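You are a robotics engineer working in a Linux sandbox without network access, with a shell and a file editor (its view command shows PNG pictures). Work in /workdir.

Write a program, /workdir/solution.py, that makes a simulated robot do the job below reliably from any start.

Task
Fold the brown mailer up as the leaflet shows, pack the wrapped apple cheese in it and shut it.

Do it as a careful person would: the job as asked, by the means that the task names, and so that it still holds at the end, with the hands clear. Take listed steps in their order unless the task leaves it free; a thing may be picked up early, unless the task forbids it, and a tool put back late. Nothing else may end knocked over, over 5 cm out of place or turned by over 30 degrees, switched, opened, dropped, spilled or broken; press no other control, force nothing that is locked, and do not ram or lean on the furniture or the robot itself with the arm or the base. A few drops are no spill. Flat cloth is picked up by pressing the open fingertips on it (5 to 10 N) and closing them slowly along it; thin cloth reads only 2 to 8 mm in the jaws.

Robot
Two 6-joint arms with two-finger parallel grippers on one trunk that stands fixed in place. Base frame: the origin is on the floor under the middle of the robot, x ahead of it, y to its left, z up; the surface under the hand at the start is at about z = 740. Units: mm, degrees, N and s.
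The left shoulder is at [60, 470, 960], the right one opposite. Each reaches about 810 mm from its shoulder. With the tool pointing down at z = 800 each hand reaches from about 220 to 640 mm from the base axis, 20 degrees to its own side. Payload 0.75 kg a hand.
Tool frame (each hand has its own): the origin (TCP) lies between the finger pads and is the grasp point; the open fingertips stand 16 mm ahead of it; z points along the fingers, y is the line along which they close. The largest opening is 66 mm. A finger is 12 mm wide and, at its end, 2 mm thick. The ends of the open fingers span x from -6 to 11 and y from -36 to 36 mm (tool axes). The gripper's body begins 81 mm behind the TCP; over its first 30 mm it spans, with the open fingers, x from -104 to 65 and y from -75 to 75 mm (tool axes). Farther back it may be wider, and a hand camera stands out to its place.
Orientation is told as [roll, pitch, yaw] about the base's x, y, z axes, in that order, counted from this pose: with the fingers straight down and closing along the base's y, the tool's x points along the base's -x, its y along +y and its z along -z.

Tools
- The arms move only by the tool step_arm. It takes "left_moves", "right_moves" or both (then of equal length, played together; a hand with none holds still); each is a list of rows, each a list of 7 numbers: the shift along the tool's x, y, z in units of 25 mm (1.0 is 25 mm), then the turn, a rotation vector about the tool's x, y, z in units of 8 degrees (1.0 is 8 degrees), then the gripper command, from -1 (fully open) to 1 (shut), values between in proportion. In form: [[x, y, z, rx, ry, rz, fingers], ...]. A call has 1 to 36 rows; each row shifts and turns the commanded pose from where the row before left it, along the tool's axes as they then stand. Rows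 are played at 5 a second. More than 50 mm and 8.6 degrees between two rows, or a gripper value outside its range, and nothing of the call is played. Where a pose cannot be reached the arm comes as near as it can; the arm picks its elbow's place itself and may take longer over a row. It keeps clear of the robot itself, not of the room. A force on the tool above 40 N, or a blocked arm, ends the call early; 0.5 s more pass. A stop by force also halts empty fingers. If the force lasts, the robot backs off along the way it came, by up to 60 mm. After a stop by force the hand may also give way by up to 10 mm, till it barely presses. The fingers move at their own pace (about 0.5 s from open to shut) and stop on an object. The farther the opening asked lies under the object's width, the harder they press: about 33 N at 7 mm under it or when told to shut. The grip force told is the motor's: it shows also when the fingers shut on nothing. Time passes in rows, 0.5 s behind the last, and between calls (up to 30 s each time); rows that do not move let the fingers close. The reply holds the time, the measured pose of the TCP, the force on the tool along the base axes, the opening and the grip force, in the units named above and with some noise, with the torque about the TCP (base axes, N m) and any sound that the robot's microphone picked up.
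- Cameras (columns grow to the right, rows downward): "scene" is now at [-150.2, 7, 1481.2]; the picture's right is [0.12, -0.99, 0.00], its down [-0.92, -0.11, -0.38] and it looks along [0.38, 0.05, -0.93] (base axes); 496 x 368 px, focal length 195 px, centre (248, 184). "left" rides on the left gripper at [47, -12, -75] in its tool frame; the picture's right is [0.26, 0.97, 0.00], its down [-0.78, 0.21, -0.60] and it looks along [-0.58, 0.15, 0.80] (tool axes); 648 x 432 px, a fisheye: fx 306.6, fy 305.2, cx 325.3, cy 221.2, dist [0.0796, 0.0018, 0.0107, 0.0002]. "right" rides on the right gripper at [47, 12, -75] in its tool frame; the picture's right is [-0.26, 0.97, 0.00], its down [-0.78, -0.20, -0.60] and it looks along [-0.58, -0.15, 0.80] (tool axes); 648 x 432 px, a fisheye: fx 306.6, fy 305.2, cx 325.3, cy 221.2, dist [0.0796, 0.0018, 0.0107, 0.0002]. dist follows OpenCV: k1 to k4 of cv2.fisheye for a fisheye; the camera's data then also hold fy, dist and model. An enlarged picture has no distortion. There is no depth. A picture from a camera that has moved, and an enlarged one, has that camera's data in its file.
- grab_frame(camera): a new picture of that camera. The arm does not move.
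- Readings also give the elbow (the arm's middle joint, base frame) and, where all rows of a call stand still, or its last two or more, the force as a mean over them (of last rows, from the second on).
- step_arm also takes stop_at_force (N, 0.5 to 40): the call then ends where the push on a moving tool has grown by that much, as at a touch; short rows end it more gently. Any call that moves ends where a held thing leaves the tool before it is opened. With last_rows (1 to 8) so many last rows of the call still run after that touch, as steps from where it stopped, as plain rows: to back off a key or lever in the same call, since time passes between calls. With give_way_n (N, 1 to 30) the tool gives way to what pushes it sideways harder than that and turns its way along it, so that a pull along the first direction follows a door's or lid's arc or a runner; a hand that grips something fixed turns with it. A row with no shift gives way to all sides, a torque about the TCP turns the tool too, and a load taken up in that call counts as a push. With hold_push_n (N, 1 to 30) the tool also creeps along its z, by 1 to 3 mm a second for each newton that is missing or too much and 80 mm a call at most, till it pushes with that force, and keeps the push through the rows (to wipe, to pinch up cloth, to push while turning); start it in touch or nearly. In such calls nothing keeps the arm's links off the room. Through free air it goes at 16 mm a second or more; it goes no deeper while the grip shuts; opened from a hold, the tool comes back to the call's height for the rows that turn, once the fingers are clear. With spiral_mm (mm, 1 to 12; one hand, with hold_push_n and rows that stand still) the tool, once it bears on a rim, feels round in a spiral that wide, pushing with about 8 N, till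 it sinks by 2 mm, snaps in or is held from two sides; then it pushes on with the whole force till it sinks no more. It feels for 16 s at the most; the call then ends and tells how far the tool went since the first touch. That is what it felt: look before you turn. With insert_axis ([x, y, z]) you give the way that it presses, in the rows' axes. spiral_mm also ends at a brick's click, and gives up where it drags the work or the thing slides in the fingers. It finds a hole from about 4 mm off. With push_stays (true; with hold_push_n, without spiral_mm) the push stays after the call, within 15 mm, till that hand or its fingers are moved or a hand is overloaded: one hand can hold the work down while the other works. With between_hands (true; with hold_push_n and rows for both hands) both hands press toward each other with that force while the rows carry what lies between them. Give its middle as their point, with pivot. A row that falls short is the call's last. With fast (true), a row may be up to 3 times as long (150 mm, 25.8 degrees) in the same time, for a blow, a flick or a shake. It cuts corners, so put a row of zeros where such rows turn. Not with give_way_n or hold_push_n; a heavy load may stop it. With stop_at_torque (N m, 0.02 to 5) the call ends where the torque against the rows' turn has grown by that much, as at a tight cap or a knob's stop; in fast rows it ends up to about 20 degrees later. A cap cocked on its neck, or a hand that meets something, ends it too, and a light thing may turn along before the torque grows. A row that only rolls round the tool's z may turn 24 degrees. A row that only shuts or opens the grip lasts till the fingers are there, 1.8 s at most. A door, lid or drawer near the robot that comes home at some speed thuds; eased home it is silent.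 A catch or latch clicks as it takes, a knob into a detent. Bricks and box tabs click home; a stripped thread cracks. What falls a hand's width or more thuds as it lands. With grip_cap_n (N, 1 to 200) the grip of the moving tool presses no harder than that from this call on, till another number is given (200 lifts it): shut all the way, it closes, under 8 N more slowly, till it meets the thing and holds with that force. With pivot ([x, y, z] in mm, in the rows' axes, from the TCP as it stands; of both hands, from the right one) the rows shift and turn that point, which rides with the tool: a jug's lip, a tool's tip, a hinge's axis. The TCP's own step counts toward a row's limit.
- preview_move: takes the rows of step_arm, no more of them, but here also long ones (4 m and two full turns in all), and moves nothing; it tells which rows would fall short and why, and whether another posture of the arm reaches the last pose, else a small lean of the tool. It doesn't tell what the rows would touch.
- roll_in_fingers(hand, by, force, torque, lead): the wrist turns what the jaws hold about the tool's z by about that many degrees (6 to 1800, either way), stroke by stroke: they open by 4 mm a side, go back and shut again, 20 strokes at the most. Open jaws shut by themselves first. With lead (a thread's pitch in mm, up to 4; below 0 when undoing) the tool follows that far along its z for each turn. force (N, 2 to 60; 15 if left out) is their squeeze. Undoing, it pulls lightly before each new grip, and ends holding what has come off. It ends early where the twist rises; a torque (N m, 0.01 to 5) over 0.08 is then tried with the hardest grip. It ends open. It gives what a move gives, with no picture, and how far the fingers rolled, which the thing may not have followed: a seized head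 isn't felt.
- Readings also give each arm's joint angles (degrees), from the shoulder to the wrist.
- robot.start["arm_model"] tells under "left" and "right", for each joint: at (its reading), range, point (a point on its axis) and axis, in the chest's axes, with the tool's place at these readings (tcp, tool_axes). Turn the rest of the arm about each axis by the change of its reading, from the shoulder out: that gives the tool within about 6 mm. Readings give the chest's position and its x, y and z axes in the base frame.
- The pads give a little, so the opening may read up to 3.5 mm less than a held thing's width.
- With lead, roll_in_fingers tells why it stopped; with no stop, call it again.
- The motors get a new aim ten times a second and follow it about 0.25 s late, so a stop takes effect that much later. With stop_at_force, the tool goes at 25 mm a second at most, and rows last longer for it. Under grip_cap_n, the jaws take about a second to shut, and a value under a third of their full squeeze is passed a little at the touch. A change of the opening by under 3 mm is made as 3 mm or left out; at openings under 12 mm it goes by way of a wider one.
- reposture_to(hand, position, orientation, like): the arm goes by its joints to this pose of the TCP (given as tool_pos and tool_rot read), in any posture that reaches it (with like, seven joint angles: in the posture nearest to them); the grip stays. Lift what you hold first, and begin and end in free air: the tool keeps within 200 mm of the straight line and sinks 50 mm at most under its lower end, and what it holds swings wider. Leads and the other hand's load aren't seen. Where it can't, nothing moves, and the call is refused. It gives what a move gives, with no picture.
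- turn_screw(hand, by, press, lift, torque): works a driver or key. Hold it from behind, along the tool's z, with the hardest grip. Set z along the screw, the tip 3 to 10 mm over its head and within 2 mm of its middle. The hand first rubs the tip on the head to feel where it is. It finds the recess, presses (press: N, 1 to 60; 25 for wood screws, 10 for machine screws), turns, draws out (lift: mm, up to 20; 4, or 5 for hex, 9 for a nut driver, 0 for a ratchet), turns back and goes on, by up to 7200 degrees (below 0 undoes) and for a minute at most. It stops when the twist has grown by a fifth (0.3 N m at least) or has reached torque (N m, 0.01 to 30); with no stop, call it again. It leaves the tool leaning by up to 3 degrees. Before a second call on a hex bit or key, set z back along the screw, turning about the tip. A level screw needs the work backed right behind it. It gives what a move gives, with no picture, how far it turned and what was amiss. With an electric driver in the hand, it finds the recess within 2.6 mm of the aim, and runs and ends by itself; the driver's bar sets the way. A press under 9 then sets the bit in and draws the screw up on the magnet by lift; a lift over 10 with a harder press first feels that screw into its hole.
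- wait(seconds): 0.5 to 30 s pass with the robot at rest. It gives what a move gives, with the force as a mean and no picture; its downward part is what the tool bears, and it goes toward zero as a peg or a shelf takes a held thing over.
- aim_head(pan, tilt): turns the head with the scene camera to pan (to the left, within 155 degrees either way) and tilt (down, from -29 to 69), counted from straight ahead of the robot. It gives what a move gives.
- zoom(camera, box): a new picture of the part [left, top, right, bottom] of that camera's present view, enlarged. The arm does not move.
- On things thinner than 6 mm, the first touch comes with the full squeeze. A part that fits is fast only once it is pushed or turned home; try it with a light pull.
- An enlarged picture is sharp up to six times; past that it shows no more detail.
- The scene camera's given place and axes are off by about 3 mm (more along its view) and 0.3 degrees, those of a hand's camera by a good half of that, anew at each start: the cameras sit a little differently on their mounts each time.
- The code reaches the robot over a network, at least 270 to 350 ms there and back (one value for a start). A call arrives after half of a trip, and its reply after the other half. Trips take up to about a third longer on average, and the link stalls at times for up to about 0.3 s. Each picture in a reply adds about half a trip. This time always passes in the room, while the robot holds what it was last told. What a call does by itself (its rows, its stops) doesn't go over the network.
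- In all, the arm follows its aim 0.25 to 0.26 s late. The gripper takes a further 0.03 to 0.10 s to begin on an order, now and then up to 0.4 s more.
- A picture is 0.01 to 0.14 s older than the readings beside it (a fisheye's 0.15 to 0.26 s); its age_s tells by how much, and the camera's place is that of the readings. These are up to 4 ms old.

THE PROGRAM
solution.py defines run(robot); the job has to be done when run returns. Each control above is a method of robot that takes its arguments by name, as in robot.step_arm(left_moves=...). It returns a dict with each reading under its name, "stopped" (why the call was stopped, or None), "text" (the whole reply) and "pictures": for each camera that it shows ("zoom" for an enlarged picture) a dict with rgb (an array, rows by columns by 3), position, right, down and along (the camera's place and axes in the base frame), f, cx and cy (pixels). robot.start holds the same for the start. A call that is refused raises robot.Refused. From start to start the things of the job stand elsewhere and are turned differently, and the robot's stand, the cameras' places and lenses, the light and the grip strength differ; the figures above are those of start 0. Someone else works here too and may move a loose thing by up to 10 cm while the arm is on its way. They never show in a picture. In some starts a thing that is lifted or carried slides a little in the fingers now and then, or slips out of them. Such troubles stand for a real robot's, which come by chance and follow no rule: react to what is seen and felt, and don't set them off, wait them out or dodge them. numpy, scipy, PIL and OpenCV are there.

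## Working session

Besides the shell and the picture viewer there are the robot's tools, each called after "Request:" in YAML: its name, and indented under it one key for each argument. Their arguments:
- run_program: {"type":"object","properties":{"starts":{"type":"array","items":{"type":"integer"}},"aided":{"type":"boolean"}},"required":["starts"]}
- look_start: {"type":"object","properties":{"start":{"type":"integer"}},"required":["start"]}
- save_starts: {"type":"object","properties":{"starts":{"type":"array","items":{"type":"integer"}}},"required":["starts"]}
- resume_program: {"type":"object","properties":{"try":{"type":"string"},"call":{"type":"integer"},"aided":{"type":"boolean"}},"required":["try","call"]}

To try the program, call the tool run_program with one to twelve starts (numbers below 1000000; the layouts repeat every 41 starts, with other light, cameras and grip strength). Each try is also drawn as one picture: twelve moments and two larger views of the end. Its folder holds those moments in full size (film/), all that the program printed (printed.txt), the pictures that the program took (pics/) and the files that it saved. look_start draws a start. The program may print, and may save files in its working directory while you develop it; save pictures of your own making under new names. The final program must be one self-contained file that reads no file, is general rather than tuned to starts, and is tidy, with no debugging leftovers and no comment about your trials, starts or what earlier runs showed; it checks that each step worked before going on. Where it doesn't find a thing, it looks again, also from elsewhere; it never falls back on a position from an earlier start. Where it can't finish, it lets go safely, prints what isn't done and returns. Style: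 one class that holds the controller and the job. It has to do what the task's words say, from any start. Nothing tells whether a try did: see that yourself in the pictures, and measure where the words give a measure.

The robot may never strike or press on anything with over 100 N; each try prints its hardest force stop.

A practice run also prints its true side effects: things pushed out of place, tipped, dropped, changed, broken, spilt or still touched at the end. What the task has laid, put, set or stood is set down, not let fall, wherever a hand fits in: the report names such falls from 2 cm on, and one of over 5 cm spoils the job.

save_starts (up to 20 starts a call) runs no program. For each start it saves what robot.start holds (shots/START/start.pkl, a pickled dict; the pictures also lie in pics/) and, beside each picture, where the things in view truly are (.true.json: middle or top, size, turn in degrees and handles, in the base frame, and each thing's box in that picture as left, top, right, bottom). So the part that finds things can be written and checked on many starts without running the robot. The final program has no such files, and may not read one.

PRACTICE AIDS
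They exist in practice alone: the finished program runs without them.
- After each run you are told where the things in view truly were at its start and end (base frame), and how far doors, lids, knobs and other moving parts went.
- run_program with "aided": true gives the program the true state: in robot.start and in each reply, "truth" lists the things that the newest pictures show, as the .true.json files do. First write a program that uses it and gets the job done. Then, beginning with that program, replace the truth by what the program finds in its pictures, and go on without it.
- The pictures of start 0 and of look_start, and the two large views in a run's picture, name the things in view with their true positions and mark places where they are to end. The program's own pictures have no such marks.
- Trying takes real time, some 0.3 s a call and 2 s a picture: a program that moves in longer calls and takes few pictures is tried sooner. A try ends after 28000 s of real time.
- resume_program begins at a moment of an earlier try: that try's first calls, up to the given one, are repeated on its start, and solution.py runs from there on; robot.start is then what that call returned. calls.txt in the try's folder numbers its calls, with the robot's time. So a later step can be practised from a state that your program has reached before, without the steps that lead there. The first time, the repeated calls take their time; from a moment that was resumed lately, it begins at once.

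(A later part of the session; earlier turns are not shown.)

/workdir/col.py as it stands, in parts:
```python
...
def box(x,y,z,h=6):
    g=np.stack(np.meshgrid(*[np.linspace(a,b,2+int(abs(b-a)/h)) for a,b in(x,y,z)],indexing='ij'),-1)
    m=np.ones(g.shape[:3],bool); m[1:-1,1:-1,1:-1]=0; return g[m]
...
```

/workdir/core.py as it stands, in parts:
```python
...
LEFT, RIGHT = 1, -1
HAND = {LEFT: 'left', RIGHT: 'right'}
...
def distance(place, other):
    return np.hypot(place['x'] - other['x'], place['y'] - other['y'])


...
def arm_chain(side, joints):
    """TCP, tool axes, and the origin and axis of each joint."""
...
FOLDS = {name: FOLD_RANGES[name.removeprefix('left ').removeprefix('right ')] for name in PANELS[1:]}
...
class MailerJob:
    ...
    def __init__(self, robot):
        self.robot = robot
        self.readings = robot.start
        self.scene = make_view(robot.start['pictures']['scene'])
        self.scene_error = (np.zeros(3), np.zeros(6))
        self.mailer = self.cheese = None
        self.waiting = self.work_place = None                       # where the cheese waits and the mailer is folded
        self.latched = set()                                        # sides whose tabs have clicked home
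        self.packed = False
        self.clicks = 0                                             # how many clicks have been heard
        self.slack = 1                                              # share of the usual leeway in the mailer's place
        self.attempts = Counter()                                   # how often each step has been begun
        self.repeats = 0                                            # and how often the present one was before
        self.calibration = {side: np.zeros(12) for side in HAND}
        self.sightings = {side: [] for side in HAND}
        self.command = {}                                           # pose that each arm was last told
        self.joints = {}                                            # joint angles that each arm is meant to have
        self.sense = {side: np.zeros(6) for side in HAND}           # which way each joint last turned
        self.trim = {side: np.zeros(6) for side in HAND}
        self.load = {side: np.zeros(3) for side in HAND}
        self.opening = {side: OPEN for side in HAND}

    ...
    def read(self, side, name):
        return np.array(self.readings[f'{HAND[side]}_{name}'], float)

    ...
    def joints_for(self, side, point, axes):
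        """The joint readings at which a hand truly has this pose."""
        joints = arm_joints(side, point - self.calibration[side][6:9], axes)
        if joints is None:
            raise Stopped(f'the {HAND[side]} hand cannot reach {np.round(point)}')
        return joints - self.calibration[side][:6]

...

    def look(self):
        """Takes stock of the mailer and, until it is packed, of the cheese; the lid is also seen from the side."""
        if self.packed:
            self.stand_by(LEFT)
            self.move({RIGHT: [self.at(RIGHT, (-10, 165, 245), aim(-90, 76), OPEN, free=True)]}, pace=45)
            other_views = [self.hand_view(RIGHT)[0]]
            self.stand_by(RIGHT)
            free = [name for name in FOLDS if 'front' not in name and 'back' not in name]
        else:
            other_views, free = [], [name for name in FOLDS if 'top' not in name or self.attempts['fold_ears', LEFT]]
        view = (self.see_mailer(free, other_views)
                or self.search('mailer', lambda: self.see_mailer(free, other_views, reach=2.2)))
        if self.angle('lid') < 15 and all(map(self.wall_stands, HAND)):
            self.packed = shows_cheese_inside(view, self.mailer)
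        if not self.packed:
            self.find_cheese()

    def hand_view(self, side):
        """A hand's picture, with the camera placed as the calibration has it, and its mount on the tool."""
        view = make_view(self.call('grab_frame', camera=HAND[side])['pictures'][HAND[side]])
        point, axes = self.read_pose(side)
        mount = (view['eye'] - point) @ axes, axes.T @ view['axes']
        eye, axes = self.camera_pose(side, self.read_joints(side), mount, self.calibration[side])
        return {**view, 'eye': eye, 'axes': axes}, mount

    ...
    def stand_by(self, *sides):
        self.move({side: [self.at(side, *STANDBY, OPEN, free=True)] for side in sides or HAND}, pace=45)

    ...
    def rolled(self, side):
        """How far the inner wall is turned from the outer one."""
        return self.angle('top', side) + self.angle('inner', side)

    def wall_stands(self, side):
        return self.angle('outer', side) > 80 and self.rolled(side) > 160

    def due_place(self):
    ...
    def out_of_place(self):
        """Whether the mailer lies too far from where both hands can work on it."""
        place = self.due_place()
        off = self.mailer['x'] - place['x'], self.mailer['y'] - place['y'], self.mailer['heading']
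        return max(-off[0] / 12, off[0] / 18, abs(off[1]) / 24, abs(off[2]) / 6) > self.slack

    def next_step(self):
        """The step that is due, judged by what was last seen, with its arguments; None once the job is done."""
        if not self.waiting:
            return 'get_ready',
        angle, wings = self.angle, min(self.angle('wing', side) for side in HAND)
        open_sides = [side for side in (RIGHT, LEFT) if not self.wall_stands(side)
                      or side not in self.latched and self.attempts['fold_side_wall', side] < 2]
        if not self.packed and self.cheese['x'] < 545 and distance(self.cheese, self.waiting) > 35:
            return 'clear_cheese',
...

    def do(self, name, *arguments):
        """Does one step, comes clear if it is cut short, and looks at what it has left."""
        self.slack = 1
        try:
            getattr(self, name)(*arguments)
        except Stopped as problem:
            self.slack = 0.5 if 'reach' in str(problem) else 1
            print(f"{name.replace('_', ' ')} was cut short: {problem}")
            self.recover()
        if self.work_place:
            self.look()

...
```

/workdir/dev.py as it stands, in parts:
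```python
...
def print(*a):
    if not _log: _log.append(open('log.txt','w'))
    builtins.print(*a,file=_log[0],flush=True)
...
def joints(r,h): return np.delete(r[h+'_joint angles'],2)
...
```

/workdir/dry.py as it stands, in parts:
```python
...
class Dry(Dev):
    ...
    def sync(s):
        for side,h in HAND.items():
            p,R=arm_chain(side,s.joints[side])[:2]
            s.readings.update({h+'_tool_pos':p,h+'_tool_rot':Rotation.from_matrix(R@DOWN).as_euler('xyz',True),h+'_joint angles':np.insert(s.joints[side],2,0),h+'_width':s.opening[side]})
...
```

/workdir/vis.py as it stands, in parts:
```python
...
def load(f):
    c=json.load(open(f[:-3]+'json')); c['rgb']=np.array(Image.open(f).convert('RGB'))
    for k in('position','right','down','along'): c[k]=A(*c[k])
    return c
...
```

```bash
cd /workdir && grep -nE "^==|^>>|MISREAD|cut short|ang |Not done" runs/075_start15/log.txt | tail -34 | cut -c1-300; echo; grep -nE "^==|^>>|MISREAD|cut short|ang |Not done|!" runs/075_start19/log.txt | sed -n '/pack_cheese/,$p' | head -34 | cut -c1-300
```

```text
179:>> fold_side_wall -1
197:   ang 374 {Rinner: 18, Lback ear: 87, Rtop: 52, Linner: 18, Router: 33, Rfront ear: 85, back: 79, Rback ear: 89, Lfront ear: 88, front: 86} [401.0, 7.0, 741.0] 4.0 0
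213:   ang 400 {Rinner: 99, Lback ear: 87, Rtop: 80, Linner: 18, Router: 90, Rfront ear: 90, back: 88, Rback ear: 90, Lfront ear: 88, front: 88} [405.0, 10.0, 741.0] 4.0 0
214:== fold_side_wall: call 403 t 859.3 398.9 10.4 3.7
215:>> fold_side_wall 1
233:   ang 431 {Rinner: 99, Lback ear: 87, Rtop: 80, Ltop: 52, Louter: 32, Linner: 18, Router: 90, Rfront ear: 90, back: 88, Rback ear: 90, Lfront ear: 88, front: 88} [405.0, 10.0, 741.0] 4.0 0
249:   ang 455 {Rinner: 99, Lback ear: 90, Rtop: 80, Ltop: 80, Louter: 90, Linner: 99, Router: 90, Rfront ear: 90, back: 89, Rback ear: 90, Lfront ear: 90, front: 89} [404.0, 11.0, 741.0] 4.0 0
250:== fold_side_wall: call 458 t 992.9 397.5 12.0 4.1
251:>> pack_cheese
259:   ang 471 {Rinner: 99, Lback ear: 90, Rtop: 80, Ltop: 80, Louter: 90, Linner: 99, Router: 90, Rfront ear: 90, back: 89, Rback ear: 90, Lfront ear: 90, front: 89} [397.0, 9.0, 741.0] 4.0 0
260:== pack_cheese: call 472 t 1039.4 391.1 9.4 3.5
261:>> fold_wings
274:   ang 489 {Rinner: 99, Lback ear: 90, Rtop: 80, Ltop: 80, Louter: 90, Linner: 99, Router: 90, Rfront ear: 90, Llid wing: 86, back: 89, Rback ear: 90, Lfront ear: 90, lid: 32, front: 89, Rlid wing: 86} [391.0, 4.0, 741.0] 6.0 0
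275:== fold_wings: call 490 t 1090.8 385.3 4.6 5.6
276:>> shift_mailer
283:   ang 510 {Rinner: 99, Lback ear: 90, Rtop: 81, Ltop: 80, Louter: 90, Linner: 99, Router: 90, Rfront ear: 90, Llid wing: 82, back: 91, Rback ear: 90, Lfront ear: 90, lid: 24, front: 89, Rlid wing: 82} [403.0, -3.0, 741.0] 6.0 0
284:   MISREAD 510 {'front': '89>83'}
285:== shift_mailer: call 511 t 1130.5 396.9 -1.7 6.0
286:>> shift_mailer
293:   ang 529 {Rinner: 98, Lback ear: 90, Rtop: 81, Ltop: 80, Louter: 90, Linner: 99, Router: 90, Rfront ear: 90, Llid wing: 48, back: 90, Rback ear: 90, Lfront ear: 90, lid: 15, front: 89, Rlid wing: 52} [412.0, 3.0, 741.0] -2.0 0
294:   MISREAD 529 {'front': '89>82'}
295:== shift_mailer: call 530 t 1169.7 406.2 3.6 -2.4
296:>> fold_wings
309:   ang 548 {Rinner: 98, Lback ear: 90, Rtop: 81, Ltop: 81, Louter: 90, Linner: 98, Router: 90, Rfront ear: 90, Llid wing: 86, back: 90, Rback ear: 90, Lfront ear: 90, lid: 32, front: 90, Rlid wing: 86} [412.0, 8.0, 741.0] -2.0 0
310:   MISREAD 548 {'front': '90>82'}
311:== fold_wings: call 549 t 1215.5 405.9 8.3 -2.0
312:>> crease_tuck
318:   ang 562 {Rinner: 98, Lback ear: 90, Rtop: 81, Ltop: 81, Louter: 90, Linner: 98, Router: 90, Rfront ear: 90, Llid wing: 87, back: 91, Rback ear: 90, Lfront ear: 90, lid: 36, front: 90, tuck flap: 50, Rlid wing: 87} [413.0, 9.0, 741.0] -2.0 0
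319:   MISREAD 562 {'front': '90>81'}
320:== crease_tuck: call 563 t 1256.6 406.8 8.5 -2.0
321:>> shut_lid
329:   ang 583 {Rinner: 98, Lback ear: 90, Rtop: 81, Ltop: 81, Louter: 90, Linner: 98, Router: 90, Rfront ear: 90, Llid wing: 89, back: 91, Rback ear: 90, Lfront ear: 90, lid: 91, front: 89, tuck flap: 88, Rlid wing: 89} [413.0, 9.0, 741.0] -2.0 0
330:   MISREAD 583 {'front': '89>81'}
331:== shut_lid: call 584 t 1312.7 406.8 9.2 -2.1

243:>> pack_cheese
251:   ang 482 {Linner: 98, Ltop: 81, Louter: 90, Lfront ear: 90, Lback ear: 90, Rinner: 100, Rtop: 79, Rback ear: 90, Router: 90, front: 89, back: 88, Rfront ear: 90} [394.0, 7.0, 741.0] -1.0 0
252:== pack_cheese: call 483 t 1042.2 392.7 6.6 -1.2
253:>> fold_wings
266:   ang 501 {Linner: 98, Ltop: 81, Louter: 90, Lfront ear: 90, Lback ear: 90, Rinner: 100, Rtop: 79, Rback ear: 90, Router: 90, front: 89, Llid wing: 86, back: 88, Rlid wing: 86, Rfront ear: 90, lid: 31} [392.0, 16.0, 741.0] -1.0 0
267:== fold_wings: call 502 t 1093.9 390.6 16.5 -1.2
268:>> crease_tuck
274:   ang 516 {Linner: 98, Ltop: 81, Louter: 90, Lfront ear: 90, Lback ear: 90, Rinner: 100, Rtop: 79, Rback ear: 90, Router: 90, front: 89, Llid wing: 87, back: 91, Rlid wing: 87, Rfront ear: 90, lid: 37, tuck flap: 48} [396.0, 18.0, 741.0] -1.0 0
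275:   MISREAD 516 {'left top': '81>40'}
276:== crease_tuck: call 517 t 1137.2 394.5 19.0 -1.3
277:>> fold_side_wall 1
278:   ! 519 stopped in row 6 (right hand): the force on the tool passed its limit at 41 N (the readings are from after the stop); the commanded pose is now the measured one
279:fold side wall was cut short: stopped in row 6 (right hand): the force on the tool passed its limit at 41 N (the readings are from after the stop); the commanded pose is now the measured one
280:   ang 536 {Linner: 98, Ltop: 81, Louter: 90, Lfront ear: 90, Lback ear: 90, Rinner: 100, Rtop: 79, Rback ear: 90, Router: 90, front: 89, Llid wing: 87, back: 91, Rlid wing: 87, Rfront ear: 90, lid: 38, tuck flap: 50} [413.0, 111.0, 741.0] -2.0 0
281:   MISREAD 536 {'left top': '81>8', 'right top': '79>60'}
282:== fold_side_wall: call 537 t 1184.9 411.8 109.1 -2.6
283:>> shift_mailer
284:   ! 539 stopped in row 6 (left hand): the force on the tool passed its limit at 44 N (the readings are from after the stop); the commanded pose is now the measured one
285:shift mailer was cut short: stopped in row 6 (left hand): the force on the tool passed its limit at 44 N (the readings are from after the stop); the commanded pose is now the measured one
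286:   ang 556 {Linner: 98, Ltop: 81, Louter: 90, Lfront ear: 90, Lback ear: 90, Rinner: 100, Rtop: 79, Rback ear: 90, Router: 90, front: 89, Llid wing: 88, back: 91, Rlid wing: 88, Rfront ear: 90, lid: 40, tuck flap: 50} [427.0, 9.0, 741.0] -1.0 0
287:   MISREAD 556 {'left top': '81>8', 'right top': '79>60'}
288:== shift_mailer: call 557 t 1230.8 425.2 7.9 -1.3
289:>> shift_mailer
290:   ! 559 stopped in row 6 (left hand): the force on the tool passed its limit at 42 N (the readings are from after the stop); the commanded pose is now the measured one
291:shift mailer was cut short: stopped in row 6 (left hand): the force on the tool passed its limit at 42 N (the readings are from after the stop); the commanded pose is now the measured one
294:   ang 576 {Linner: 98, Ltop: 81, Louter: 90, Lfront ear: 90, Lback ear: 90, Rinner: 100, Rtop: 79, Rback ear: 90, Router: 90, front: 90, Llid wing: 88, back: 91, Rlid wing: 88, Rfront ear: 90, lid: 43, tuck flap: 50} [445.0, -66.0, 741.0] 0.0 0
295:   MISREAD 576 {'left top': '81>7', 'right top': '79>60', 'y': '-67>-64'}
296:== shift_mailer: call 577 t 1299.3 443.6 -63.7 0.4
297:>> shift_mailer
298:shift mailer was cut short: the left hand cannot reach [426. -42. 763.]
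313:   ang 595 {Linner: 98, Ltop: 81, Louter: 90, Lfront ear: 90, Lback ear: 90, Rinner: 100, Rtop: 79, Rback ear: 90, Router: 90, front: 90, Llid wing: 88, back: 91, Rlid wing: 88, Rfront ear: 90, lid: 43, tuck flap: 50} [452.0, -140.0, 741.0] 3.0 0
314:   MISREAD 595 {'left top': '81>7', 'right top': '79>60', 'x': '451>444', 'y': '-141>-64', 'heading': '3>0'}
316:   ang 599 {Linner: 98, Ltop: 81, Louter: 90, Lfront ear: 90, Lback ear: 90, Rinner: 100, Rtop: 79, Rback ear: 90, Router: 90, front: 90, Llid wing: 88, back: 91, Rlid wing: 88, Rfront ear: 90, lid: 43, tuck flap: 50} [452.0, -140.0, 741.0] 3.0 0
317:   MISREAD 599 {'left top': '81>7', 'right top': '79>60', 'y': '-141>-138'}
```

```bash
cd /workdir && cat dr.py; cat chk.py; cat dev_solution.py; cat an.py; ls *.py
```

```text
"""dry run of solution.py with clearance report per step; EFFECT gives the angles that each step leaves"""
import sys,dry,harness
from dry import *
import col
EFFECT={'':{},'crease_inner_wall':{'{} inner':20},'crease_back_ear':{'left back ear':18},'raise_back_wall':{'back':40,'left back ear':3},'crease_front_wall':{'front':20},'overbend_front_wall':{'front':90},'overbend_back_wall':{'back':90,'lid':2},
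'fold_ears':{'front':85,'back':81,'{} front ear':82,'{} back ear':82},'raise_side_wall':{'{} outer':45},'prep':{'{} outer':45},'crease_wall_top':{'{} outer':30,'{} top':55},'roll_side_wall':{'{} outer':90,'{} top':90,'{} inner':90,'{} front ear':90,'{} back ear':90,'front':86,'back':86},'fold_side_wall':{'{} outer':90,'{} top':81,'{} inner':99,'{} front ear':90,'{} back ear':90,'front':88,'back':88},'fold_wings':{'left wing':87,'right wing':87,'lid':32},'crease_tuck':{'tuck':50},'shut_lid':{'lid':91,'tuck':89}}
d=Dry(39); d.real=d.mailer={'x':float(sys.argv[1]) if len(sys.argv)>1 else 330.,'y':35. if float(sys.argv[1])<340 else 0.,'heading':0.}
if len(sys.argv)>2: d.mailer.update(eval(sys.argv[2]))
for s in HAND:
    w=d.at(s,*STANDBY); d.joints[s]=d.joints_for(s,w['point'],w['axes']); d.command[s]=arm_chain(s,d.joints[s])[:2]
d.cheese=d.realcheese=d.waiting={'x':590,'y':-330,'heading':0}; d.sync()
for h in HAND.values(): d.readings[h+'_grip_force']=0
d.see_mailer=lambda *a:d.mailer.update({f'{HAND[d.arg[0]]} outer':30,f'{HAND[d.arg[0]]} top':56}) if d.label=='fold_side_wall' else None; d.note_peak=d.note_crease=lambda *a:None
rd=d.read; d.read=lambda s,n:np.array(60.) if n=='width' and d.opening[s]==0 and d.label.startswith(('crease_i','crease_f','crease_w'+'i','pack')) else rd(s,n)
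REC=[]; import os; MARGIN=float(os.environ.get('M',4))
_pf=core.panel_frame
def pf(panel,angles):
    a,o=_pf(panel,angles); LAST.clear(); LAST.update({k:float(v) for k,v in angles.items()}); return a,o
LAST={}; core.panel_frame=pf
_at=d.at
def at(side,*a,**k):
    w=_at(side,*a,**k); REC.append((side,w['point'],w['axes'],dict(LAST))); return w
d.at=at
def st_angles(name,st,m):
    p,R=arm_chain(LEFT,st[LEFT][0])[:2]
    r=min((r for r in REC if r[0]==LEFT),key=lambda r:np.linalg.norm(r[1]-p)+np.linalg.norm(turn_of(r[2].T@R)))[3]
    if 'left wing' in r: r={**r,'right wing':r['left wing']}
    return r
def step(name,*a):
    REC.clear(); LAST.clear(); d.path=[]; d.label=name; d.arg=a; getattr(d,name)(*a); W={}
    for i,(l,st,m,c) in enumerate(d.path):
        if i%2: continue
        if name in('fold_wings','fold_ears','overbend_front_wall','overbend_back_wall','shut_lid','crease_tuck','raise_back_wall'): m={**m,**st_angles(name,st,m)}
        for k,v in col.clear({s:(*arm_chain(s,q)[:2],60 if w==0 and name.startswith(('crease_i','crease_f','crease_b','pack')) else w) for s,(q,w) in st.items()},m,MARGIN).items(): W.setdefault(k,[]).append((v,i))
    q=np.array([[p[1][s][0] for s in HAND] for p in d.path])
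    print(name,a if name!='shift_mailer' else '',len(q),'rows q5min',q[:,:,4].min(0).round(),'|q4,q6|max',abs(q[:,:,3::2]).max((0,1)).round(),'; '.join(f'{a}/{b} {min(v)[0]:.0f}@{v[0][1]}-{v[-1][1]}' for (a,b),v in W.items() if 'fin' not in a or b in('plate','table') or b[1]=='.'))
    d.packed|=name=='pack_cheese'
    d.mailer={**d.mailer,**{k.format(HAND[a[0]] if a and name!='shift_mailer' else ''):v for k,v in EFFECT.get(name,{}).items()}}; d.real=d.mailer
d.work_place={'x':float(sys.argv[3]) if len(sys.argv)>3 else 397.,'y':0.,'heading':0.}; d.do=step; core.print=print
d.run()
"""offline check that look() runs on a saved picture"""
import pickle,sys,harness,dry
from harness import *
pic,err,prev,true=pickle.load(open('runs/062_start0/look456.pkl','rb'))
d=dry.Dry(0); d.mailer=prev; d.zoom=lambda *a:shifted(make_view(pic),*err); d.look(); print(d.packed,{k:round(v) for k,v in d.mailer.items()})
import sys; sys.path.insert(0,'/workdir')
from harness import *
@guard
def run(robot): Dev(robot).run()
"""anomalies per run: python3 an.py RUN"""
import sys,re,glob
from collections import Counter
for r in sorted(glob.glob(f'runs/{sys.argv[1]}_*')):
    txt=open(r+'/log.txt').read(); L=txt.split('>> '); pos=None; out=[]; n=Counter()
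    for b in L[1:]:
        name=b.split('\n')[0]; m=re.search(r'== .*? call (\d+) t [\d.]+ (.*)',b); n[name]+=1
        if not m: out.append(name+' ENDS '+b[-200:].replace('\n',' ')); continue
        p=[float(x) for x in m[2].split()]; e=[]
        if n[name]>1: e.append('again')
        if name.startswith('crease') and 'tuck' not in name:
            w=re.findall(r' w ([\d.]+) .*(?:squeeze 0|tip_over)',b)
            if len(w)!=4 or float(w[-1])<52: e.append('w'+'/'.join(str(round(float(x))) for x in w))
        if pos and not name.startswith(('shift','place','clear','calib','get')):
            d=[round(a-c) for a,c in zip(p,pos)]
            if max(map(abs,d))>7 or abs(d[2])>3: e.append(str(d).replace(' ',''))
        F=[(sum(float(v)**2 for v in x.split())**.5) for x in re.findall(r' F \[(.*?)\]',b)]
        if F and max(F)>35.5: e.append(f'F{max(F):.0f}')
        e+=['nocheese']*b.count('seen cheese False')
        e+=[x[:70] for x in re.findall(r'cut short: (.*)',b)]+[x.replace("'",'') for x in re.findall(r'MISREAD \d+ (.*)',b) if not re.fullmatch(r"{'right wing': '8.>9.'}",x)]+re.findall(r'seen mailer [\d.]+',b)[:3]
        e+=[x[:60] for x in re.findall(r'! \d+ (.*)',b) if 'click' not in x and 'held thing' not in x and 'passed its limit' not in x]
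        if name.startswith('fold_side'):
            c=' '.join(re.findall('heard: .*',b)).count('click'); k=len(re.findall(r'tip.* w (?:2[2-5])\.\d \[',b))
            if c!=2: e.append(f'{c} clicks')
        if e and e!=['again'] or e and not name.startswith(('place','clear')): out.append(f"{name.replace('overbend_','o').replace('_wall','').replace('fold_','')}#{m[1]} "+' '.join(e))
        pos=p
    print(r[5:],'; '.join(out),'|',txt.strip().split('\n')[-1][:60])
an.py
chk.py
col.py
core.py
core_before_look.py
core_v1.py
core_v2.py
dev.py
dev_solution.py
dr.py
dry.py
fitk.py
fr.py
geo.py
geo2.py
harness.py
he.py
he2.py
he3.py
lk.py
s1.py
s2.py
s3.py
sd.py
sheet.py
solution.py
survey.py
t.py
t1.py
t2.py
t3.py
t4.py
t5.py
t6.py
t7.py
t8.py
top.py
vis.py
```

```bash
cd /workdir && cat dry.py && cat > reach.py <<'EOF'
"""which mailer places let the closing steps run without a reach stop"""
import dry,harness
from dry import *
import itertools
W={'front':89,'back':89,**{f'{h} {k}':v for h in HAND.values() for k,v in dict(outer=90,top=81,inner=99).items()}}
ST={'pack_cheese':W,'fold_wings':W,'crease_tuck':{**W,'left wing':87,'right wing':87,'lid':31},'shut_lid':{**W,'back':91,'left wing':87,'right wing':87,'lid':37,'tuck':48}}
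def ok(name,x,y,h):
    d=Dry(39); d.real=d.mailer={'x':397.+x,'y':float(y),'heading':float(h),**ST[name]}; d.work_place={'x':397.,'y':0.,'heading':0.}
    try:
        for s in HAND:
            w=d.at(s,*STANDBY); d.joints[s]=d.joints_for(s,w['point'],w['axes']); d.command[s]=arm_chain(s,d.joints[s])[:2]
        d.cheese=d.realcheese=d.waiting={'x':590,'y':-330,'heading':0}; d.sync(); d.label=name
        rd=d.read; d.read=lambda s,n:np.array(55.) if n=='width' and d.opening[s]==0 and name=='pack_cheese' else rd(s,n)
        getattr(d,name)(); return True
    except Stopped as e: return False
for name in ('fold_wings','crease_tuck','shut_lid'):
    print(name)
    for h in (-10,-5,0,5,10):
        print(' h',h,' | '.join(''.join('#' if ok(name,x,y,h) else '.' for x in range(-40,41,10)) for y in (-40,-20,0,20,40)))
EOF
export OMP_NUM_THREADS=1; time python3 reach.py
```

```text
"""offline dry run: ideal arms, no pictures"""
import harness,builtins,pickle,json,types,sys
from harness import *
harness._f.append(sys.stdout); core.print=lambda *a:None
class Dry(Dev):
    def __init__(s,n=39):
        st=pickle.load(open(f'/workdir/shots/{n}/start.pkl','rb')); s.n=0; s.truth={}; s.path=[]; s.label=''
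        MailerJob.__init__(s,types.SimpleNamespace(start=st)); s.readings=dict(st)
        th={}
        for c in('scene','left','right'): th.update({t['name']:t for t in json.load(open(f'/workdir/shots/{n}/pics/000_{c}.true.json'))['things']})
        P=lambda t:{'x':t['centre'][0],'y':t['centre'][1],'heading':t['yaw']+90}
        s.real=P(th['brown mailer']); s.realcheese=P(th['wrapped apple cheese']); s.mailer=dict(s.real); s.cheese=dict(s.realcheese)
        for side in HAND: s.joints[side]=s.read_joints(side); s.command[side]=s.read_pose(side)
    def call(s,tool,**a): s.n+=1; s.sync(); return {'stopped':None,'text':''}
    def read(s,side,n): return np.zeros(3) if n=='contact_force' else super().read(side,n)
    def sync(s):
        for side,h in HAND.items():
            p,R=arm_chain(side,s.joints[side])[:2]
            s.readings.update({h+'_tool_pos':p,h+'_tool_rot':Rotation.from_matrix(R@DOWN).as_euler('xyz',True),h+'_joint angles':np.insert(s.joints[side],2,0),h+'_width':s.opening[side]})
    def reposture(s,side,p,R): super().reposture(side,p,R); s.sync()
    def play(s,plans,rest=0,**o):
        for i in range(max(map(len,plans.values()))):
            s.path.append((s.label,{side:(plans[side][min(i,len(plans[side])-1)][:2] if side in plans else (s.joints[side],s.opening[side])) for side in HAND},dict(s.mailer),dict(s.cheese)))
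        return super().play(plans,rest,**o)
    def find_blank(s,level=False): s.mailer=dict(s.real); return True
    def find_cheese(s): s.cheese=dict(s.realcheese); return True
    def sight(s,side): s.sightings[side].append(0); return True
    def hand_view(s,side): return None,None
    def holds_cheese(s): s.realcheese=dict(s.waiting); return True
    def slide(s,points,axes,stations): super().slide(points,axes,stations); s.real={**s.real,**stations[-1]}; s.mailer=dict(s.real)
    def snap(s,name): pass
    def shot(s,*a,**k): pass
    def zoom(s,*a,**k): pass
    def say(s,*a): pass
    def look(s): pass
core.fit_cheese=lambda v,p,span:(p,99)
if __name__=='__main__':
    import col
    for n in range(41):
        d=Dry(n); c=d.cheese
        d.choose_places=lambda:None; d.get_ready()
        d.waiting={'x':590,'y':max(-330,c['y']-165),'heading':0}
        try:
            for st in('clear_cheese','place_blank','calibrate'): getattr(d,st)()
            q=np.array([[p[1][s][0] for s in HAND] for p in d.path]); X=min(pts[:,0][pts[:,2]<850].min(initial=999) for p in d.path[::3] for s in HAND for pts in col.cloud(s,*arm_chain(s,p[1][s][0])[:2],p[1][s][1]).values()); print(n,*q[:,:,4].min(0).round().astype(int),round(X),end=' | ')
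        except Stopped as e: print('\n',n,st,e)
fold_wings
 h -10 ######... | #######.. | ########. | ######### | #########
 h -5 ########. | ######### | ######### | ######### | #########
 h 0 ######### | ######### | ######### | ######### | #########
 h 5 ######### | ######### | ######### | ######### | ########.
 h 10 ######### | ######### | ########. | #######.. | ######...
crease_tuck
 h -10 ######### | ######### | ######### | ######### | #########
 h -5 ######### | ######### | ######### | ######### | #########
 h 0 ######### | ######### | ######### | ######### | #########
 h 5 ######### | ######### | ######### | ######### | #########
 h 10 ######### | ######### | ######### | ######### | #########
shut_lid
 h -10 ######### | ######### | ######### | ######### | #########
 h -5 ######### | ######### | ######### | ######### | #########
 h 0 ######### | ######### | ######### | ######### | #########
 h 5 ######### | ######### | ######### | ######### | #########
 h 10 ......### | .....#### | ....##### | ...###### | .########
real	1m14.795s
user	1m13.942s
sys	0m0.632s
```

```bash
cd /workdir && cp core.py core_v3.py && python3 - <<'EOF'
s=open('core.py').read()
def rep(a,b):
    global s
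    assert s.count(a)==1,(s.count(a),a)
    s=s.replace(a,b)
rep('''    def look(self):
        """Takes stock of the mailer and, until it is packed, of the cheese; the lid is also seen from the side."""
        if self.packed:
''','''    def loose_folds(self):
        """The folds that can have moved: none that a latched wall holds, and no wall's top before it is creased."""
        if self.packed:
            return ['lid', 'tuck', 'left wing', 'right wing']
        held = [f'{HAND[side]} {name}' for side in self.latched
                for name in ('outer', 'top', 'inner', 'front ear', 'back ear')]
        return [name for name in FOLDS if name not in held and ('top' not in name or self.attempts['fold_ears', LEFT])]

    def look(self):
        """Takes stock of the mailer and, until it is packed, of the cheese; the lid is also seen from the side."""
        free, other_views = self.loose_folds(), []
        if self.packed:
''')
rep('''            other_views = [self.hand_view(RIGHT)[0]]
            self.stand_by(RIGHT)
            free = [name for name in FOLDS if 'front' not in name and 'back' not in name]
        else:
            other_views, free = [], [name for name in FOLDS if 'top' not in name or self.attempts['fold_ears', LEFT]]
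''','''            other_views.append(self.hand_view(RIGHT)[0])
            self.stand_by(RIGHT)
''')
rep('''        return self.angle('outer', side) > 80 and self.rolled(side) > 160
''','''        return self.packed or side in self.latched or self.angle('outer', side) > 80 and self.rolled(side) > 160

    def wings_are_in(self):
        """A wing cannot pass through a side wall, so under a lowered lid any wing that hangs down is inside."""
        return min(self.angle('wing', side) for side in HAND) > np.interp(self.angle('lid'), (30, 62), (75, 30))
''')
a=s.index('    def next_step(self):'); b=s.index('    def do(self, name')
s=s[:a]+'''    def folding_step(self):
        """The step that is due on the way from the flat blank to the packed box."""
        angle = self.angle
        open_sides = [side for side in (RIGHT, LEFT) if not self.wall_stands(side)
                      or side not in self.latched and self.attempts['fold_side_wall', side] < 2]
        for side in open_sides:
            if angle('outer', side) + self.rolled(side) < 9:
                return 'crease_inner_wall', side
        if angle('back') < 24:
            return ('raise_back_wall',) if angle('back ear', LEFT) + 0.8 * angle('back') > 11 else ('crease_back_ear',)
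        if angle('back') < 55 and angle('front') < 85 - 4 * self.attempts['overbend_front_wall',]:
            return ('overbend_front_wall',) if angle('front') > 11 else ('crease_front_wall',)
        if not self.attempts['fold_ears', LEFT] and angle('back') < 88 - 5 * self.attempts['overbend_back_wall',]:
            return 'overbend_back_wall',
        for side in open_sides[::-1]:
            if angle('outer', side) < 10 and min(angle('front ear', side), angle('back ear', side)) < 68:
                return 'fold_ears', side
        return ('fold_side_wall', open_sides[0]) if open_sides else ('pack_cheese',)

    def shutting_step(self):
        """The step that is due once the box is packed; None when it is shut."""
        if not self.wings_are_in():
            return 'fold_wings',
        if self.angle('tuck') < (32 if self.angle('lid') < 62 else 72):
            return 'crease_tuck',
        return ('shut_lid',) if self.angle('back') + self.angle('lid') < 177 else None

    def next_step(self):
        """The step that is due, judged by what was last seen, with its arguments; None once the job is done."""
        if not self.waiting:
            return 'get_ready',
        if not self.packed and self.cheese['x'] < 545 and distance(self.cheese, self.waiting) > 35:
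            return 'clear_cheese',
        if not self.work_place:
            return ('place_blank',) if self.out_of_place() else ('calibrate',)
        step = self.shutting_step() if self.packed else self.folding_step()
        wings_in_the_way = not self.wings_are_in() and min(self.angle('wing', side) for side in HAND) > 25
        return ('shift_mailer',) if step and self.out_of_place() and not wings_in_the_way else step

'''+s[b:]
rep('''        self.slack = 1
        try:
            getattr(self, name)(*arguments)
        except Stopped as problem:
            self.slack = 0.5 if 'reach' in str(problem) else 1
''','''        self.slack = 2 if self.packed or name == 'pack_cheese' else 1
        try:
            getattr(self, name)(*arguments)
        except Stopped as problem:
            if 'reach' in str(problem):
                self.slack = 0.5
''')
open('core.py','w').write(s)
EOF
export OMP_NUM_THREADS=1; python3 dr.py 304 {} 400 | cut -c1-150 | tail -8; awk 'length>120' core.py | wc -l
```

```text
fold_side_wall (-1,) 75 rows q5min [49. 46.] |q4,q6|max [40. 59.] r.d405/tuck 4@8-66; r.d405/lid 4@12-64; r.d405/right wing 4@14-64
fold_side_wall (1,) 306 rows q5min [20. 46.] |q4,q6|max [110. 151.] l.d405/left wing 4@202-274; l.d405/lid 4@208-274; l.rail/left inner 1@232-272; l.d
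fold_side_wall (1,) 75 rows q5min [46. 49.] |q4,q6|max [40. 59.] l.d405/tuck 4@8-66; l.d405/lid 4@12-64; l.d405/left wing 4@14-64
pack_cheese () 92 rows q5min [49. 36.] |q4,q6|max [40. 73.] r.rail/lid 2@54-62
fold_wings () 85 rows q5min [39. 39.] |q4,q6|max [ 92. 145.] 
crease_tuck () 55 rows q5min [52. 49.] |q4,q6|max [120. 115.] 
shut_lid () 113 rows q5min [41. 36.] |q4,q6|max [144.  91.] 
The mailer is folded and shut, with the cheese in it.
0
```

```bash
cd /workdir && sed -i "s/self.slack = 2 if self.packed or name == 'pack_cheese' else 1/self.slack = 2 if self.packed else 1/" core.py && grep -n "self.slack" core.py && cp core.py solution.py && python3 -c "import solution"
```

```text
601:        self.slack = 1                                              # share of the usual leeway in the mailer's place
1582:        return max(-off[0] / 12, off[0] / 18, abs(off[1]) / 24, abs(off[2]) / 6) > self.slack
1625:        self.slack = 2 if self.packed else 1
1630:                self.slack = 0.5
```

Request:
run_program:
  starts: [21,22]

```text
start 21: the program ran to its end; ended at 1186 s after 540 calls; force stops 0; side effects: none; picture: runs/076_start21/film.png
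truly, at the start (base frame, mm): brown mailer middle [332.0, 249.0, 741.0], turned -123.0 degrees; wrapped apple cheese middle [369.0, -123.0, 756.0], turned -90.0 degrees; brown mailer inside top [335.0, 247.0, 743.0], turned -123.0 degrees; brown mailer right inner wall middle [224.0, 81.0, 741.0], turned to 0.0 degrees (shut 90.0, open 0.0); brown mailer right back ear middle [343.0, 96.0, 741.0], turned to 0.0 degrees (shut 90.0, open 0.0); brown mailer right wall top middle [243.0, 110.0, 741.0], turned to 0.0 degrees (shut 90.0, open 0.0); brown mailer right outer wall middle [262.0, 140.0, 741.0], turned to 0.0 degrees (shut 90.0, open 0.0); brown mailer left outer wall middle [402.0, 358.0, 741.0], turned to 0.0 degrees (shut 90.0, open 0.0); brown mailer left front ear middle [321.0, 402.0, 741.0], turned to -0.0 degrees (shut 90.0, open 0.0); brown mailer left wall top middle [421.0, 388.0, 741.0], turned to 0.0 degrees (shut 90.0, open 0.0); brown mailer right lid wing middle [428.0, 56.0, 741.0], turned to 0.0 degrees (shut 90.0, open 0.0); brown mailer left inner wall middle [440.0, 416.0, 741.0], turned to 0.0 degrees (shut 90.0, open 0.0); brown mailer front wall middle [254.0, 299.0, 741.0], turned to 0.0 degrees (shut 90.0, open 0.0); brown mailer left back ear middle [475.0, 302.0, 741.0], turned to 0.0 degrees (shut 90.0, open 0.0); brown mailer right front ear middle [189.0, 196.0, 741.0], turned to -0.0 degrees (shut 90.0, open 0.0); brown mailer back wall middle [410.0, 199.0, 741.0], turned to -0.0 degrees (shut 90.0, open 0.0)
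truly, at the end (base frame, mm): brown mailer middle [409.0, 6.0, 741.0], turned -90.0 degrees; brown mailer right wall top middle [408.0, -89.0, 805.0], turned to 90.2 degrees (shut 90.0, open 0.0); brown mailer left wall top middle [410.0, 101.0, 804.0], turned to 90.5 degrees (shut 90.0, open 0.0); brown mailer right outer wall middle [408.0, -93.0, 773.0], turned to 89.6 degrees (shut 90.0, open 0.0); brown mailer left outer wall middle [410.0, 104.0, 773.0], turned to 89.6 degrees (shut 90.0, open 0.0); brown mailer right inner wall middle [408.0, -86.0, 773.0], turned to 90.2 degrees (shut 90.0, open 0.0); brown mailer right front ear middle [374.0, -89.0, 772.0], turned to 89.5 degrees (shut 90.0, open 0.0); brown mailer right lid wing middle [409.0, -82.0, 779.0], turned to 87.9 degrees (shut 90.0, open 0.0); brown mailer left front ear middle [375.0, 101.0, 772.0], turned to 89.5 degrees (shut 90.0, open 0.0); brown mailer left inner wall middle [410.0, 97.0, 773.0], turned to 88.9 degrees (shut 90.0, open 0.0); brown mailer left back ear middle [443.0, 101.0, 771.0], turned to 89.6 degrees (shut 90.0, open 0.0); brown mailer left lid wing middle [410.0, 93.0, 779.0], turned to 89.0 degrees (shut 90.0, open 0.0); brown mailer lid middle [409.0, 6.0, 802.0], turned to 91.0 degrees (shut 90.0, open 0.0); brown mailer tuck flap middle [350.0, 6.0, 772.0], turned to 88.6 degrees (shut 90.0, open 0.0); brown mailer back wall middle [470.0, 5.0, 773.0], turned to 91.2 degrees (shut 90.0, open 0.0); brown mailer front wall middle [347.0, 6.0, 773.0], turned to 89.2 degrees (shut 90.0, open 0.0)
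truly, parts that move: brown mailer right inner wall turns from 90 (shut) to 0 (open) degrees: 0 at the start, 0 to 109.9 on the way, 90.2 at the end; brown mailer right back ear turns from 90 (shut) to 0 (open) degrees: 0 at the start, -45.9 to 155.4 on the way, 89.5 at the end; brown mailer right wall top turns from 90 (shut) to 0 (open) degrees: 0 at the start, -0.5 to 99.7 on the way, 90.2 at the end; brown mailer right outer wall turns from 90 (shut) to 0 (open) degrees: 0 at the start, -0.1 to 90.4 on the way, 89.6 at the end; brown mailer left outer wall turns from 90 (shut) to 0 (open) degrees: 0 at the start, -0.2 to 90.4 on the way, 89.6 at the end; brown mailer left front ear turns from 90 (shut) to 0 (open) degrees: -0 at the start, -63.1 to 146.9 on the way, 89.5 at the end; brown mailer left wall top turns from 90 (shut) to 0 (open) degrees: 0 at the start, -0.5 to 101.8 on the way, 90.5 at the end; brown mailer right lid wing turns from 90 (shut) to 0 (open) degrees: 0 at the start, 0 to 89.7 on the way, 87.9 at the end
The mailer is folded and shut, with the cheese in it.

start 22: the program ran to its end; ended at 1135 s after 522 calls; force stops 0; side effects: none; picture: runs/076_start22/film.png
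truly, at the start (base frame, mm): brown mailer middle [374.0, 138.0, 741.0], turned -77.0 degrees; wrapped apple cheese middle [361.0, -281.0, 756.0], turned -88.0 degrees; brown mailer inside top [378.0, 139.0, 743.0], turned -77.0 degrees; brown mailer right inner wall middle [417.0, -56.0, 741.0], turned to 0.0 degrees (shut 90.0, open 0.0); brown mailer right front ear middle [311.0, -1.0, 741.0], turned to -0.0 degrees (shut 90.0, open 0.0); brown mailer right wall top middle [410.0, -23.0, 741.0], turned to 0.0 degrees (shut 90.0, open 0.0); brown mailer right outer wall middle [402.0, 11.0, 741.0], turned to 0.0 degrees (shut 90.0, open 0.0); brown mailer left outer wall middle [345.0, 265.0, 741.0], turned to 0.0 degrees (shut 90.0, open 0.0); brown mailer left wall top middle [338.0, 299.0, 741.0], turned to 0.0 degrees (shut 90.0, open 0.0); brown mailer left front ear middle [257.0, 238.0, 741.0], turned to -0.0 degrees (shut 90.0, open 0.0); brown mailer left back ear middle [436.0, 278.0, 741.0], turned to 0.0 degrees (shut 90.0, open 0.0); brown mailer left inner wall middle [330.0, 333.0, 741.0], turned to 0.0 degrees (shut 90.0, open 0.0); brown mailer front wall middle [283.0, 118.0, 741.0], turned to 0.0 degrees (shut 90.0, open 0.0); brown mailer back wall middle [465.0, 159.0, 741.0], turned to -0.0 degrees (shut 90.0, open 0.0); brown mailer right back ear middle [490.0, 39.0, 741.0], turned to 0.0 degrees (shut 90.0, open 0.0); brown mailer left lid wing middle [530.0, 287.0, 741.0], turned to 0.0 degrees (shut 90.0, open 0.0)
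truly, at the end (base frame, mm): brown mailer middle [399.0, 0.0, 741.0], turned -92.0 degrees; wrapped apple cheese middle [401.0, 0.0, 759.0], turned -1.0 degrees; brown mailer left wall top middle [403.0, 95.0, 805.0], turned to 80.2 degrees (shut 90.0, open 0.0); brown mailer right wall top middle [395.0, -95.0, 805.0], turned to 84.1 degrees (shut 90.0, open 0.0); brown mailer left outer wall middle [403.0, 98.0, 773.0], turned to 89.6 degrees (shut 90.0, open 0.0); brown mailer right outer wall middle [395.0, -99.0, 773.0], turned to 89.6 degrees (shut 90.0, open 0.0); brown mailer left front ear middle [369.0, 96.0, 772.0], turned to 89.5 degrees (shut 90.0, open 0.0); brown mailer left inner wall middle [403.0, 91.0, 775.0], turned to 99.0 degrees (shut 90.0, open 0.0); brown mailer right inner wall middle [395.0, -92.0, 774.0], turned to 96.3 degrees (shut 90.0, open 0.0); brown mailer right front ear middle [361.0, -94.0, 772.0], turned to 89.5 degrees (shut 90.0, open 0.0); brown mailer left lid wing middle [403.0, 87.0, 779.0], turned to 89.0 degrees (shut 90.0, open 0.0); brown mailer right lid wing middle [396.0, -88.0, 779.0], turned to 87.9 degrees (shut 90.0, open 0.0); brown mailer left back ear middle [437.0, 93.0, 771.0], turned to 89.6 degrees (shut 90.0, open 0.0); brown mailer lid middle [399.0, 0.0, 802.0], turned to 91.0 degrees (shut 90.0, open 0.0); brown mailer tuck flap middle [340.0, 2.0, 772.0], turned to 88.6 degrees (shut 90.0, open 0.0); brown mailer front wall middle [337.0, 2.0, 773.0], turned to 89.2 degrees (shut 90.0, open 0.0)
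truly, parts that move: brown mailer right inner wall turns from 90 (shut) to 0 (open) degrees: 0 at the start, 0 to 110.8 on the way, 96.3 at the end; brown mailer right front ear turns from 90 (shut) to 0 (open) degrees: -0 at the start, -70.8 to 151.4 on the way, 89.5 at the end; brown mailer right wall top turns from 90 (shut) to 0 (open) degrees: 0 at the start, -0.5 to 84.8 on the way, 84.1 at the end; brown mailer right outer wall turns from 90 (shut) to 0 (open) degrees: 0 at the start, -0.1 to 90.4 on the way, 89.6 at the end; brown mailer left outer wall turns from 90 (shut) to 0 (open) degrees: 0 at the start, -0.5 to 90 on the way, 89.6 at the end; brown mailer left wall top turns from 90 (shut) to 0 (open) degrees: 0 at the start, -3.1 to 106.3 on the way, 80.2 at the end; brown mailer left front ear turns from 90 (shut) to 0 (open) degrees: -0 at the start, -63.5 to 147.6 on the way, 89.5 at the end; brown mailer left back ear turns from 90 (shut) to 0 (open) degrees: 0 at the start, -55.2 to 154.8 on the way, 89.6 at the end
The mailer is folded and shut, with the cheese in it.
```

```bash
cd /workdir && python3 - <<'EOF'
import pickle
d=pickle.load(open('runs/075_start18/'+sorted(__import__('os').listdir('runs/075_start18'),key=lambda f:(f.startswith('snap'),len(f),f))[-1],'rb'))
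for k,t in d['truth'].items(): print(k,{a:b for a,b in t.items() if a not in('name','box','boxes')})
EOF
```

```text
base {'centre': [394.0, 8.0, 741.0], 'size': [196.0, 123.0, 3.0], 'yaw': -92.0, 'tilt': 0, 'foot_top_z': [740.0, 743.0]}
wrapped apple cheese {'centre': [395.0, 13.0, 759.0], 'size': [55.0, 120.0, 32.0], 'yaw': -3.0, 'tilt': 0, 'foot_top_z': [743.0, 775.0]}
inside {'top': [398.0, 8.0, 743.0], 'size': [152.0, 96.0], 'yaw': -92.0}
left wall top {'centre': [398.0, 104.0, 805.0], 'moves': 'turns', 'axis': [1.0, -0.04, 0.0], 'pivot': [398.0, 107.0, 805.0], 'now': 81.1, 'shut_open': [90.0, 0.0]}
left outer wall {'centre': [398.0, 107.0, 773.0], 'moves': 'turns', 'axis': [1.0, -0.04, 0.0], 'pivot': [398.0, 107.0, 741.0], 'now': 89.6, 'shut_open': [90.0, 0.0]}
right inner wall {'centre': [390.0, -83.0, 773.0], 'handles': [[390.0, -83.0, 750.0]], 'moves': 'turns', 'axis': [-1.0, 0.04, 0.0], 'pivot': [390.0, -83.0, 804.0], 'now': 89.7, 'shut_open': [90.0, 0.0]}
left inner wall {'centre': [398.0, 100.0, 775.0], 'handles': [[398.0, 99.0, 751.0]], 'moves': 'turns', 'axis': [1.0, -0.04, 0.0], 'pivot': [398.0, 100.0, 806.0], 'now': 98.2, 'shut_open': [90.0, 0.0]}
right wall top {'centre': [390.0, -87.0, 804.0], 'moves': 'turns', 'axis': [-1.0, 0.04, 0.0], 'pivot': [390.0, -90.0, 805.0], 'now': 90.7, 'shut_open': [90.0, 0.0]}
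left back ear {'centre': [431.0, 102.0, 771.0], 'handles': [[410.0, 103.0, 767.0]], 'moves': 'turns', 'axis': [-0.02, 0.0, 1.0], 'pivot': [459.0, 101.0, 774.0], 'now': 89.6, 'shut_open': [90.0, 0.0]}
left front ear {'centre': [364.0, 105.0, 772.0], 'handles': [[386.0, 104.0, 768.0]], 'moves': 'turns', 'axis': [0.01, 0.0, -1.0], 'pivot': [336.0, 106.0, 774.0], 'now': 89.5, 'shut_open': [90.0, 0.0]}
right outer wall {'centre': [390.0, -90.0, 773.0], 'moves': 'turns', 'axis': [-1.0, 0.04, 0.0], 'pivot': [390.0, -90.0, 741.0], 'now': 89.6, 'shut_open': [90.0, 0.0]}
right back ear {'centre': [429.0, -92.0, 772.0], 'handles': [[407.0, -91.0, 769.0]], 'moves': 'turns', 'axis': [-0.02, 0.0, -1.0], 'pivot': [456.0, -92.0, 774.0], 'now': 89.5, 'shut_open': [90.0, 0.0]}
back wall {'centre': [455.0, 6.0, 773.0], 'moves': 'turns', 'axis': [-0.04, -1.0, 0.0], 'pivot': [456.0, 6.0, 741.0], 'now': 91.2, 'shut_open': [90.0, 0.0]}
front wall {'centre': [332.0, 11.0, 773.0], 'moves': 'turns', 'axis': [0.04, 1.0, 0.0], 'pivot': [333.0, 11.0, 741.0], 'now': 89.2, 'shut_open': [90.0, 0.0]}
right front ear {'centre': [356.0, -85.0, 772.0], 'handles': [[378.0, -86.0, 768.0]], 'moves': 'turns', 'axis': [-0.01, 0.0, 1.0], 'pivot': [328.0, -84.0, 774.0], 'now': 89.5, 'shut_open': [90.0, 0.0]}
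right lid wing {'centre': [391.0, -79.0, 779.0], 'handles': [[379.0, -80.0, 756.0]], 'moves': 'turns', 'axis': [1.0, -0.04, 0.04], 'pivot': [392.0, -79.0, 802.0], 'now': 87.9, 'shut_open': [90.0, 0.0]}
left lid wing {'centre': [398.0, 96.0, 779.0], 'handles': [[386.0, 97.0, 756.0]], 'moves': 'turns', 'axis': [-1.0, 0.04, -0.04], 'pivot': [400.0, 95.0, 802.0], 'now': 89.0, 'shut_open': [90.0, 0.0]}
lid {'centre': [394.0, 8.0, 802.0], 'moves': 'turns', 'axis': [-0.04, -1.0, 0.0], 'pivot': [454.0, 6.0, 804.0], 'now': 91.0, 'shut_open': [90.0, 0.0]}
mailer leaflet {'centre': [775.0, 120.0, 873.0], 'size': [420.0, 193.0, 265.0], 'yaw': -77.0, 'tilt': 0, 'foot_top_z': [740.0, 1005.0]}
tuck flap {'centre': [335.0, 11.0, 772.0], 'handles': [[335.0, 11.0, 752.0]], 'moves': 'turns', 'axis': [-0.04, -1.0, 0.0], 'pivot': [335.0, 11.0, 800.0], 'now': 88.6, 'shut_open': [90.0, 0.0]}
```

View /workdir/runs/076_start22/film.png

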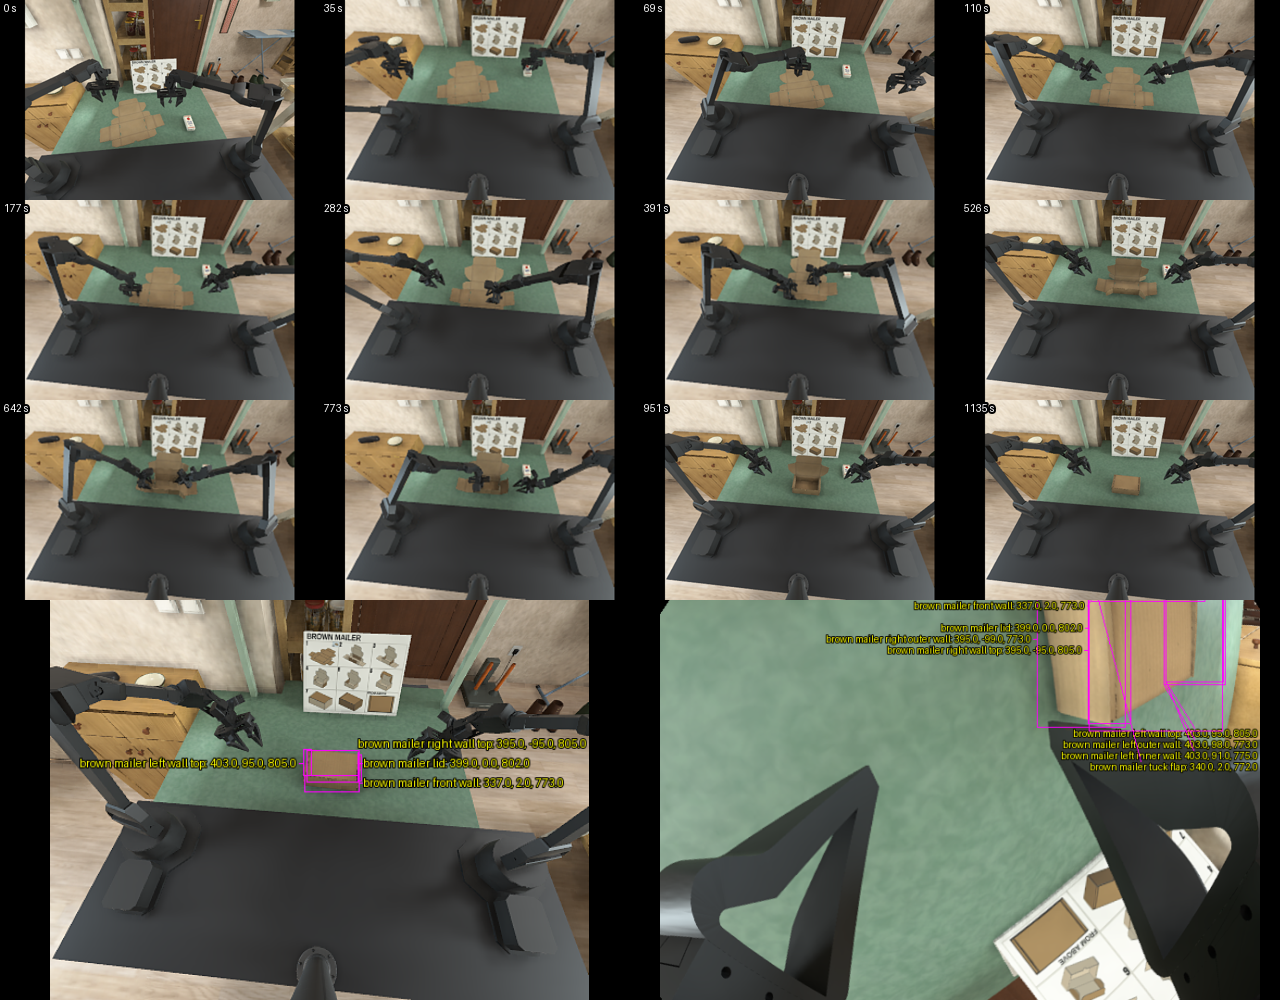

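```bash
cd /workdir && cp solution.py final_v1.py && cp dev_solution.py solution.py
```

```text
(no output)
```

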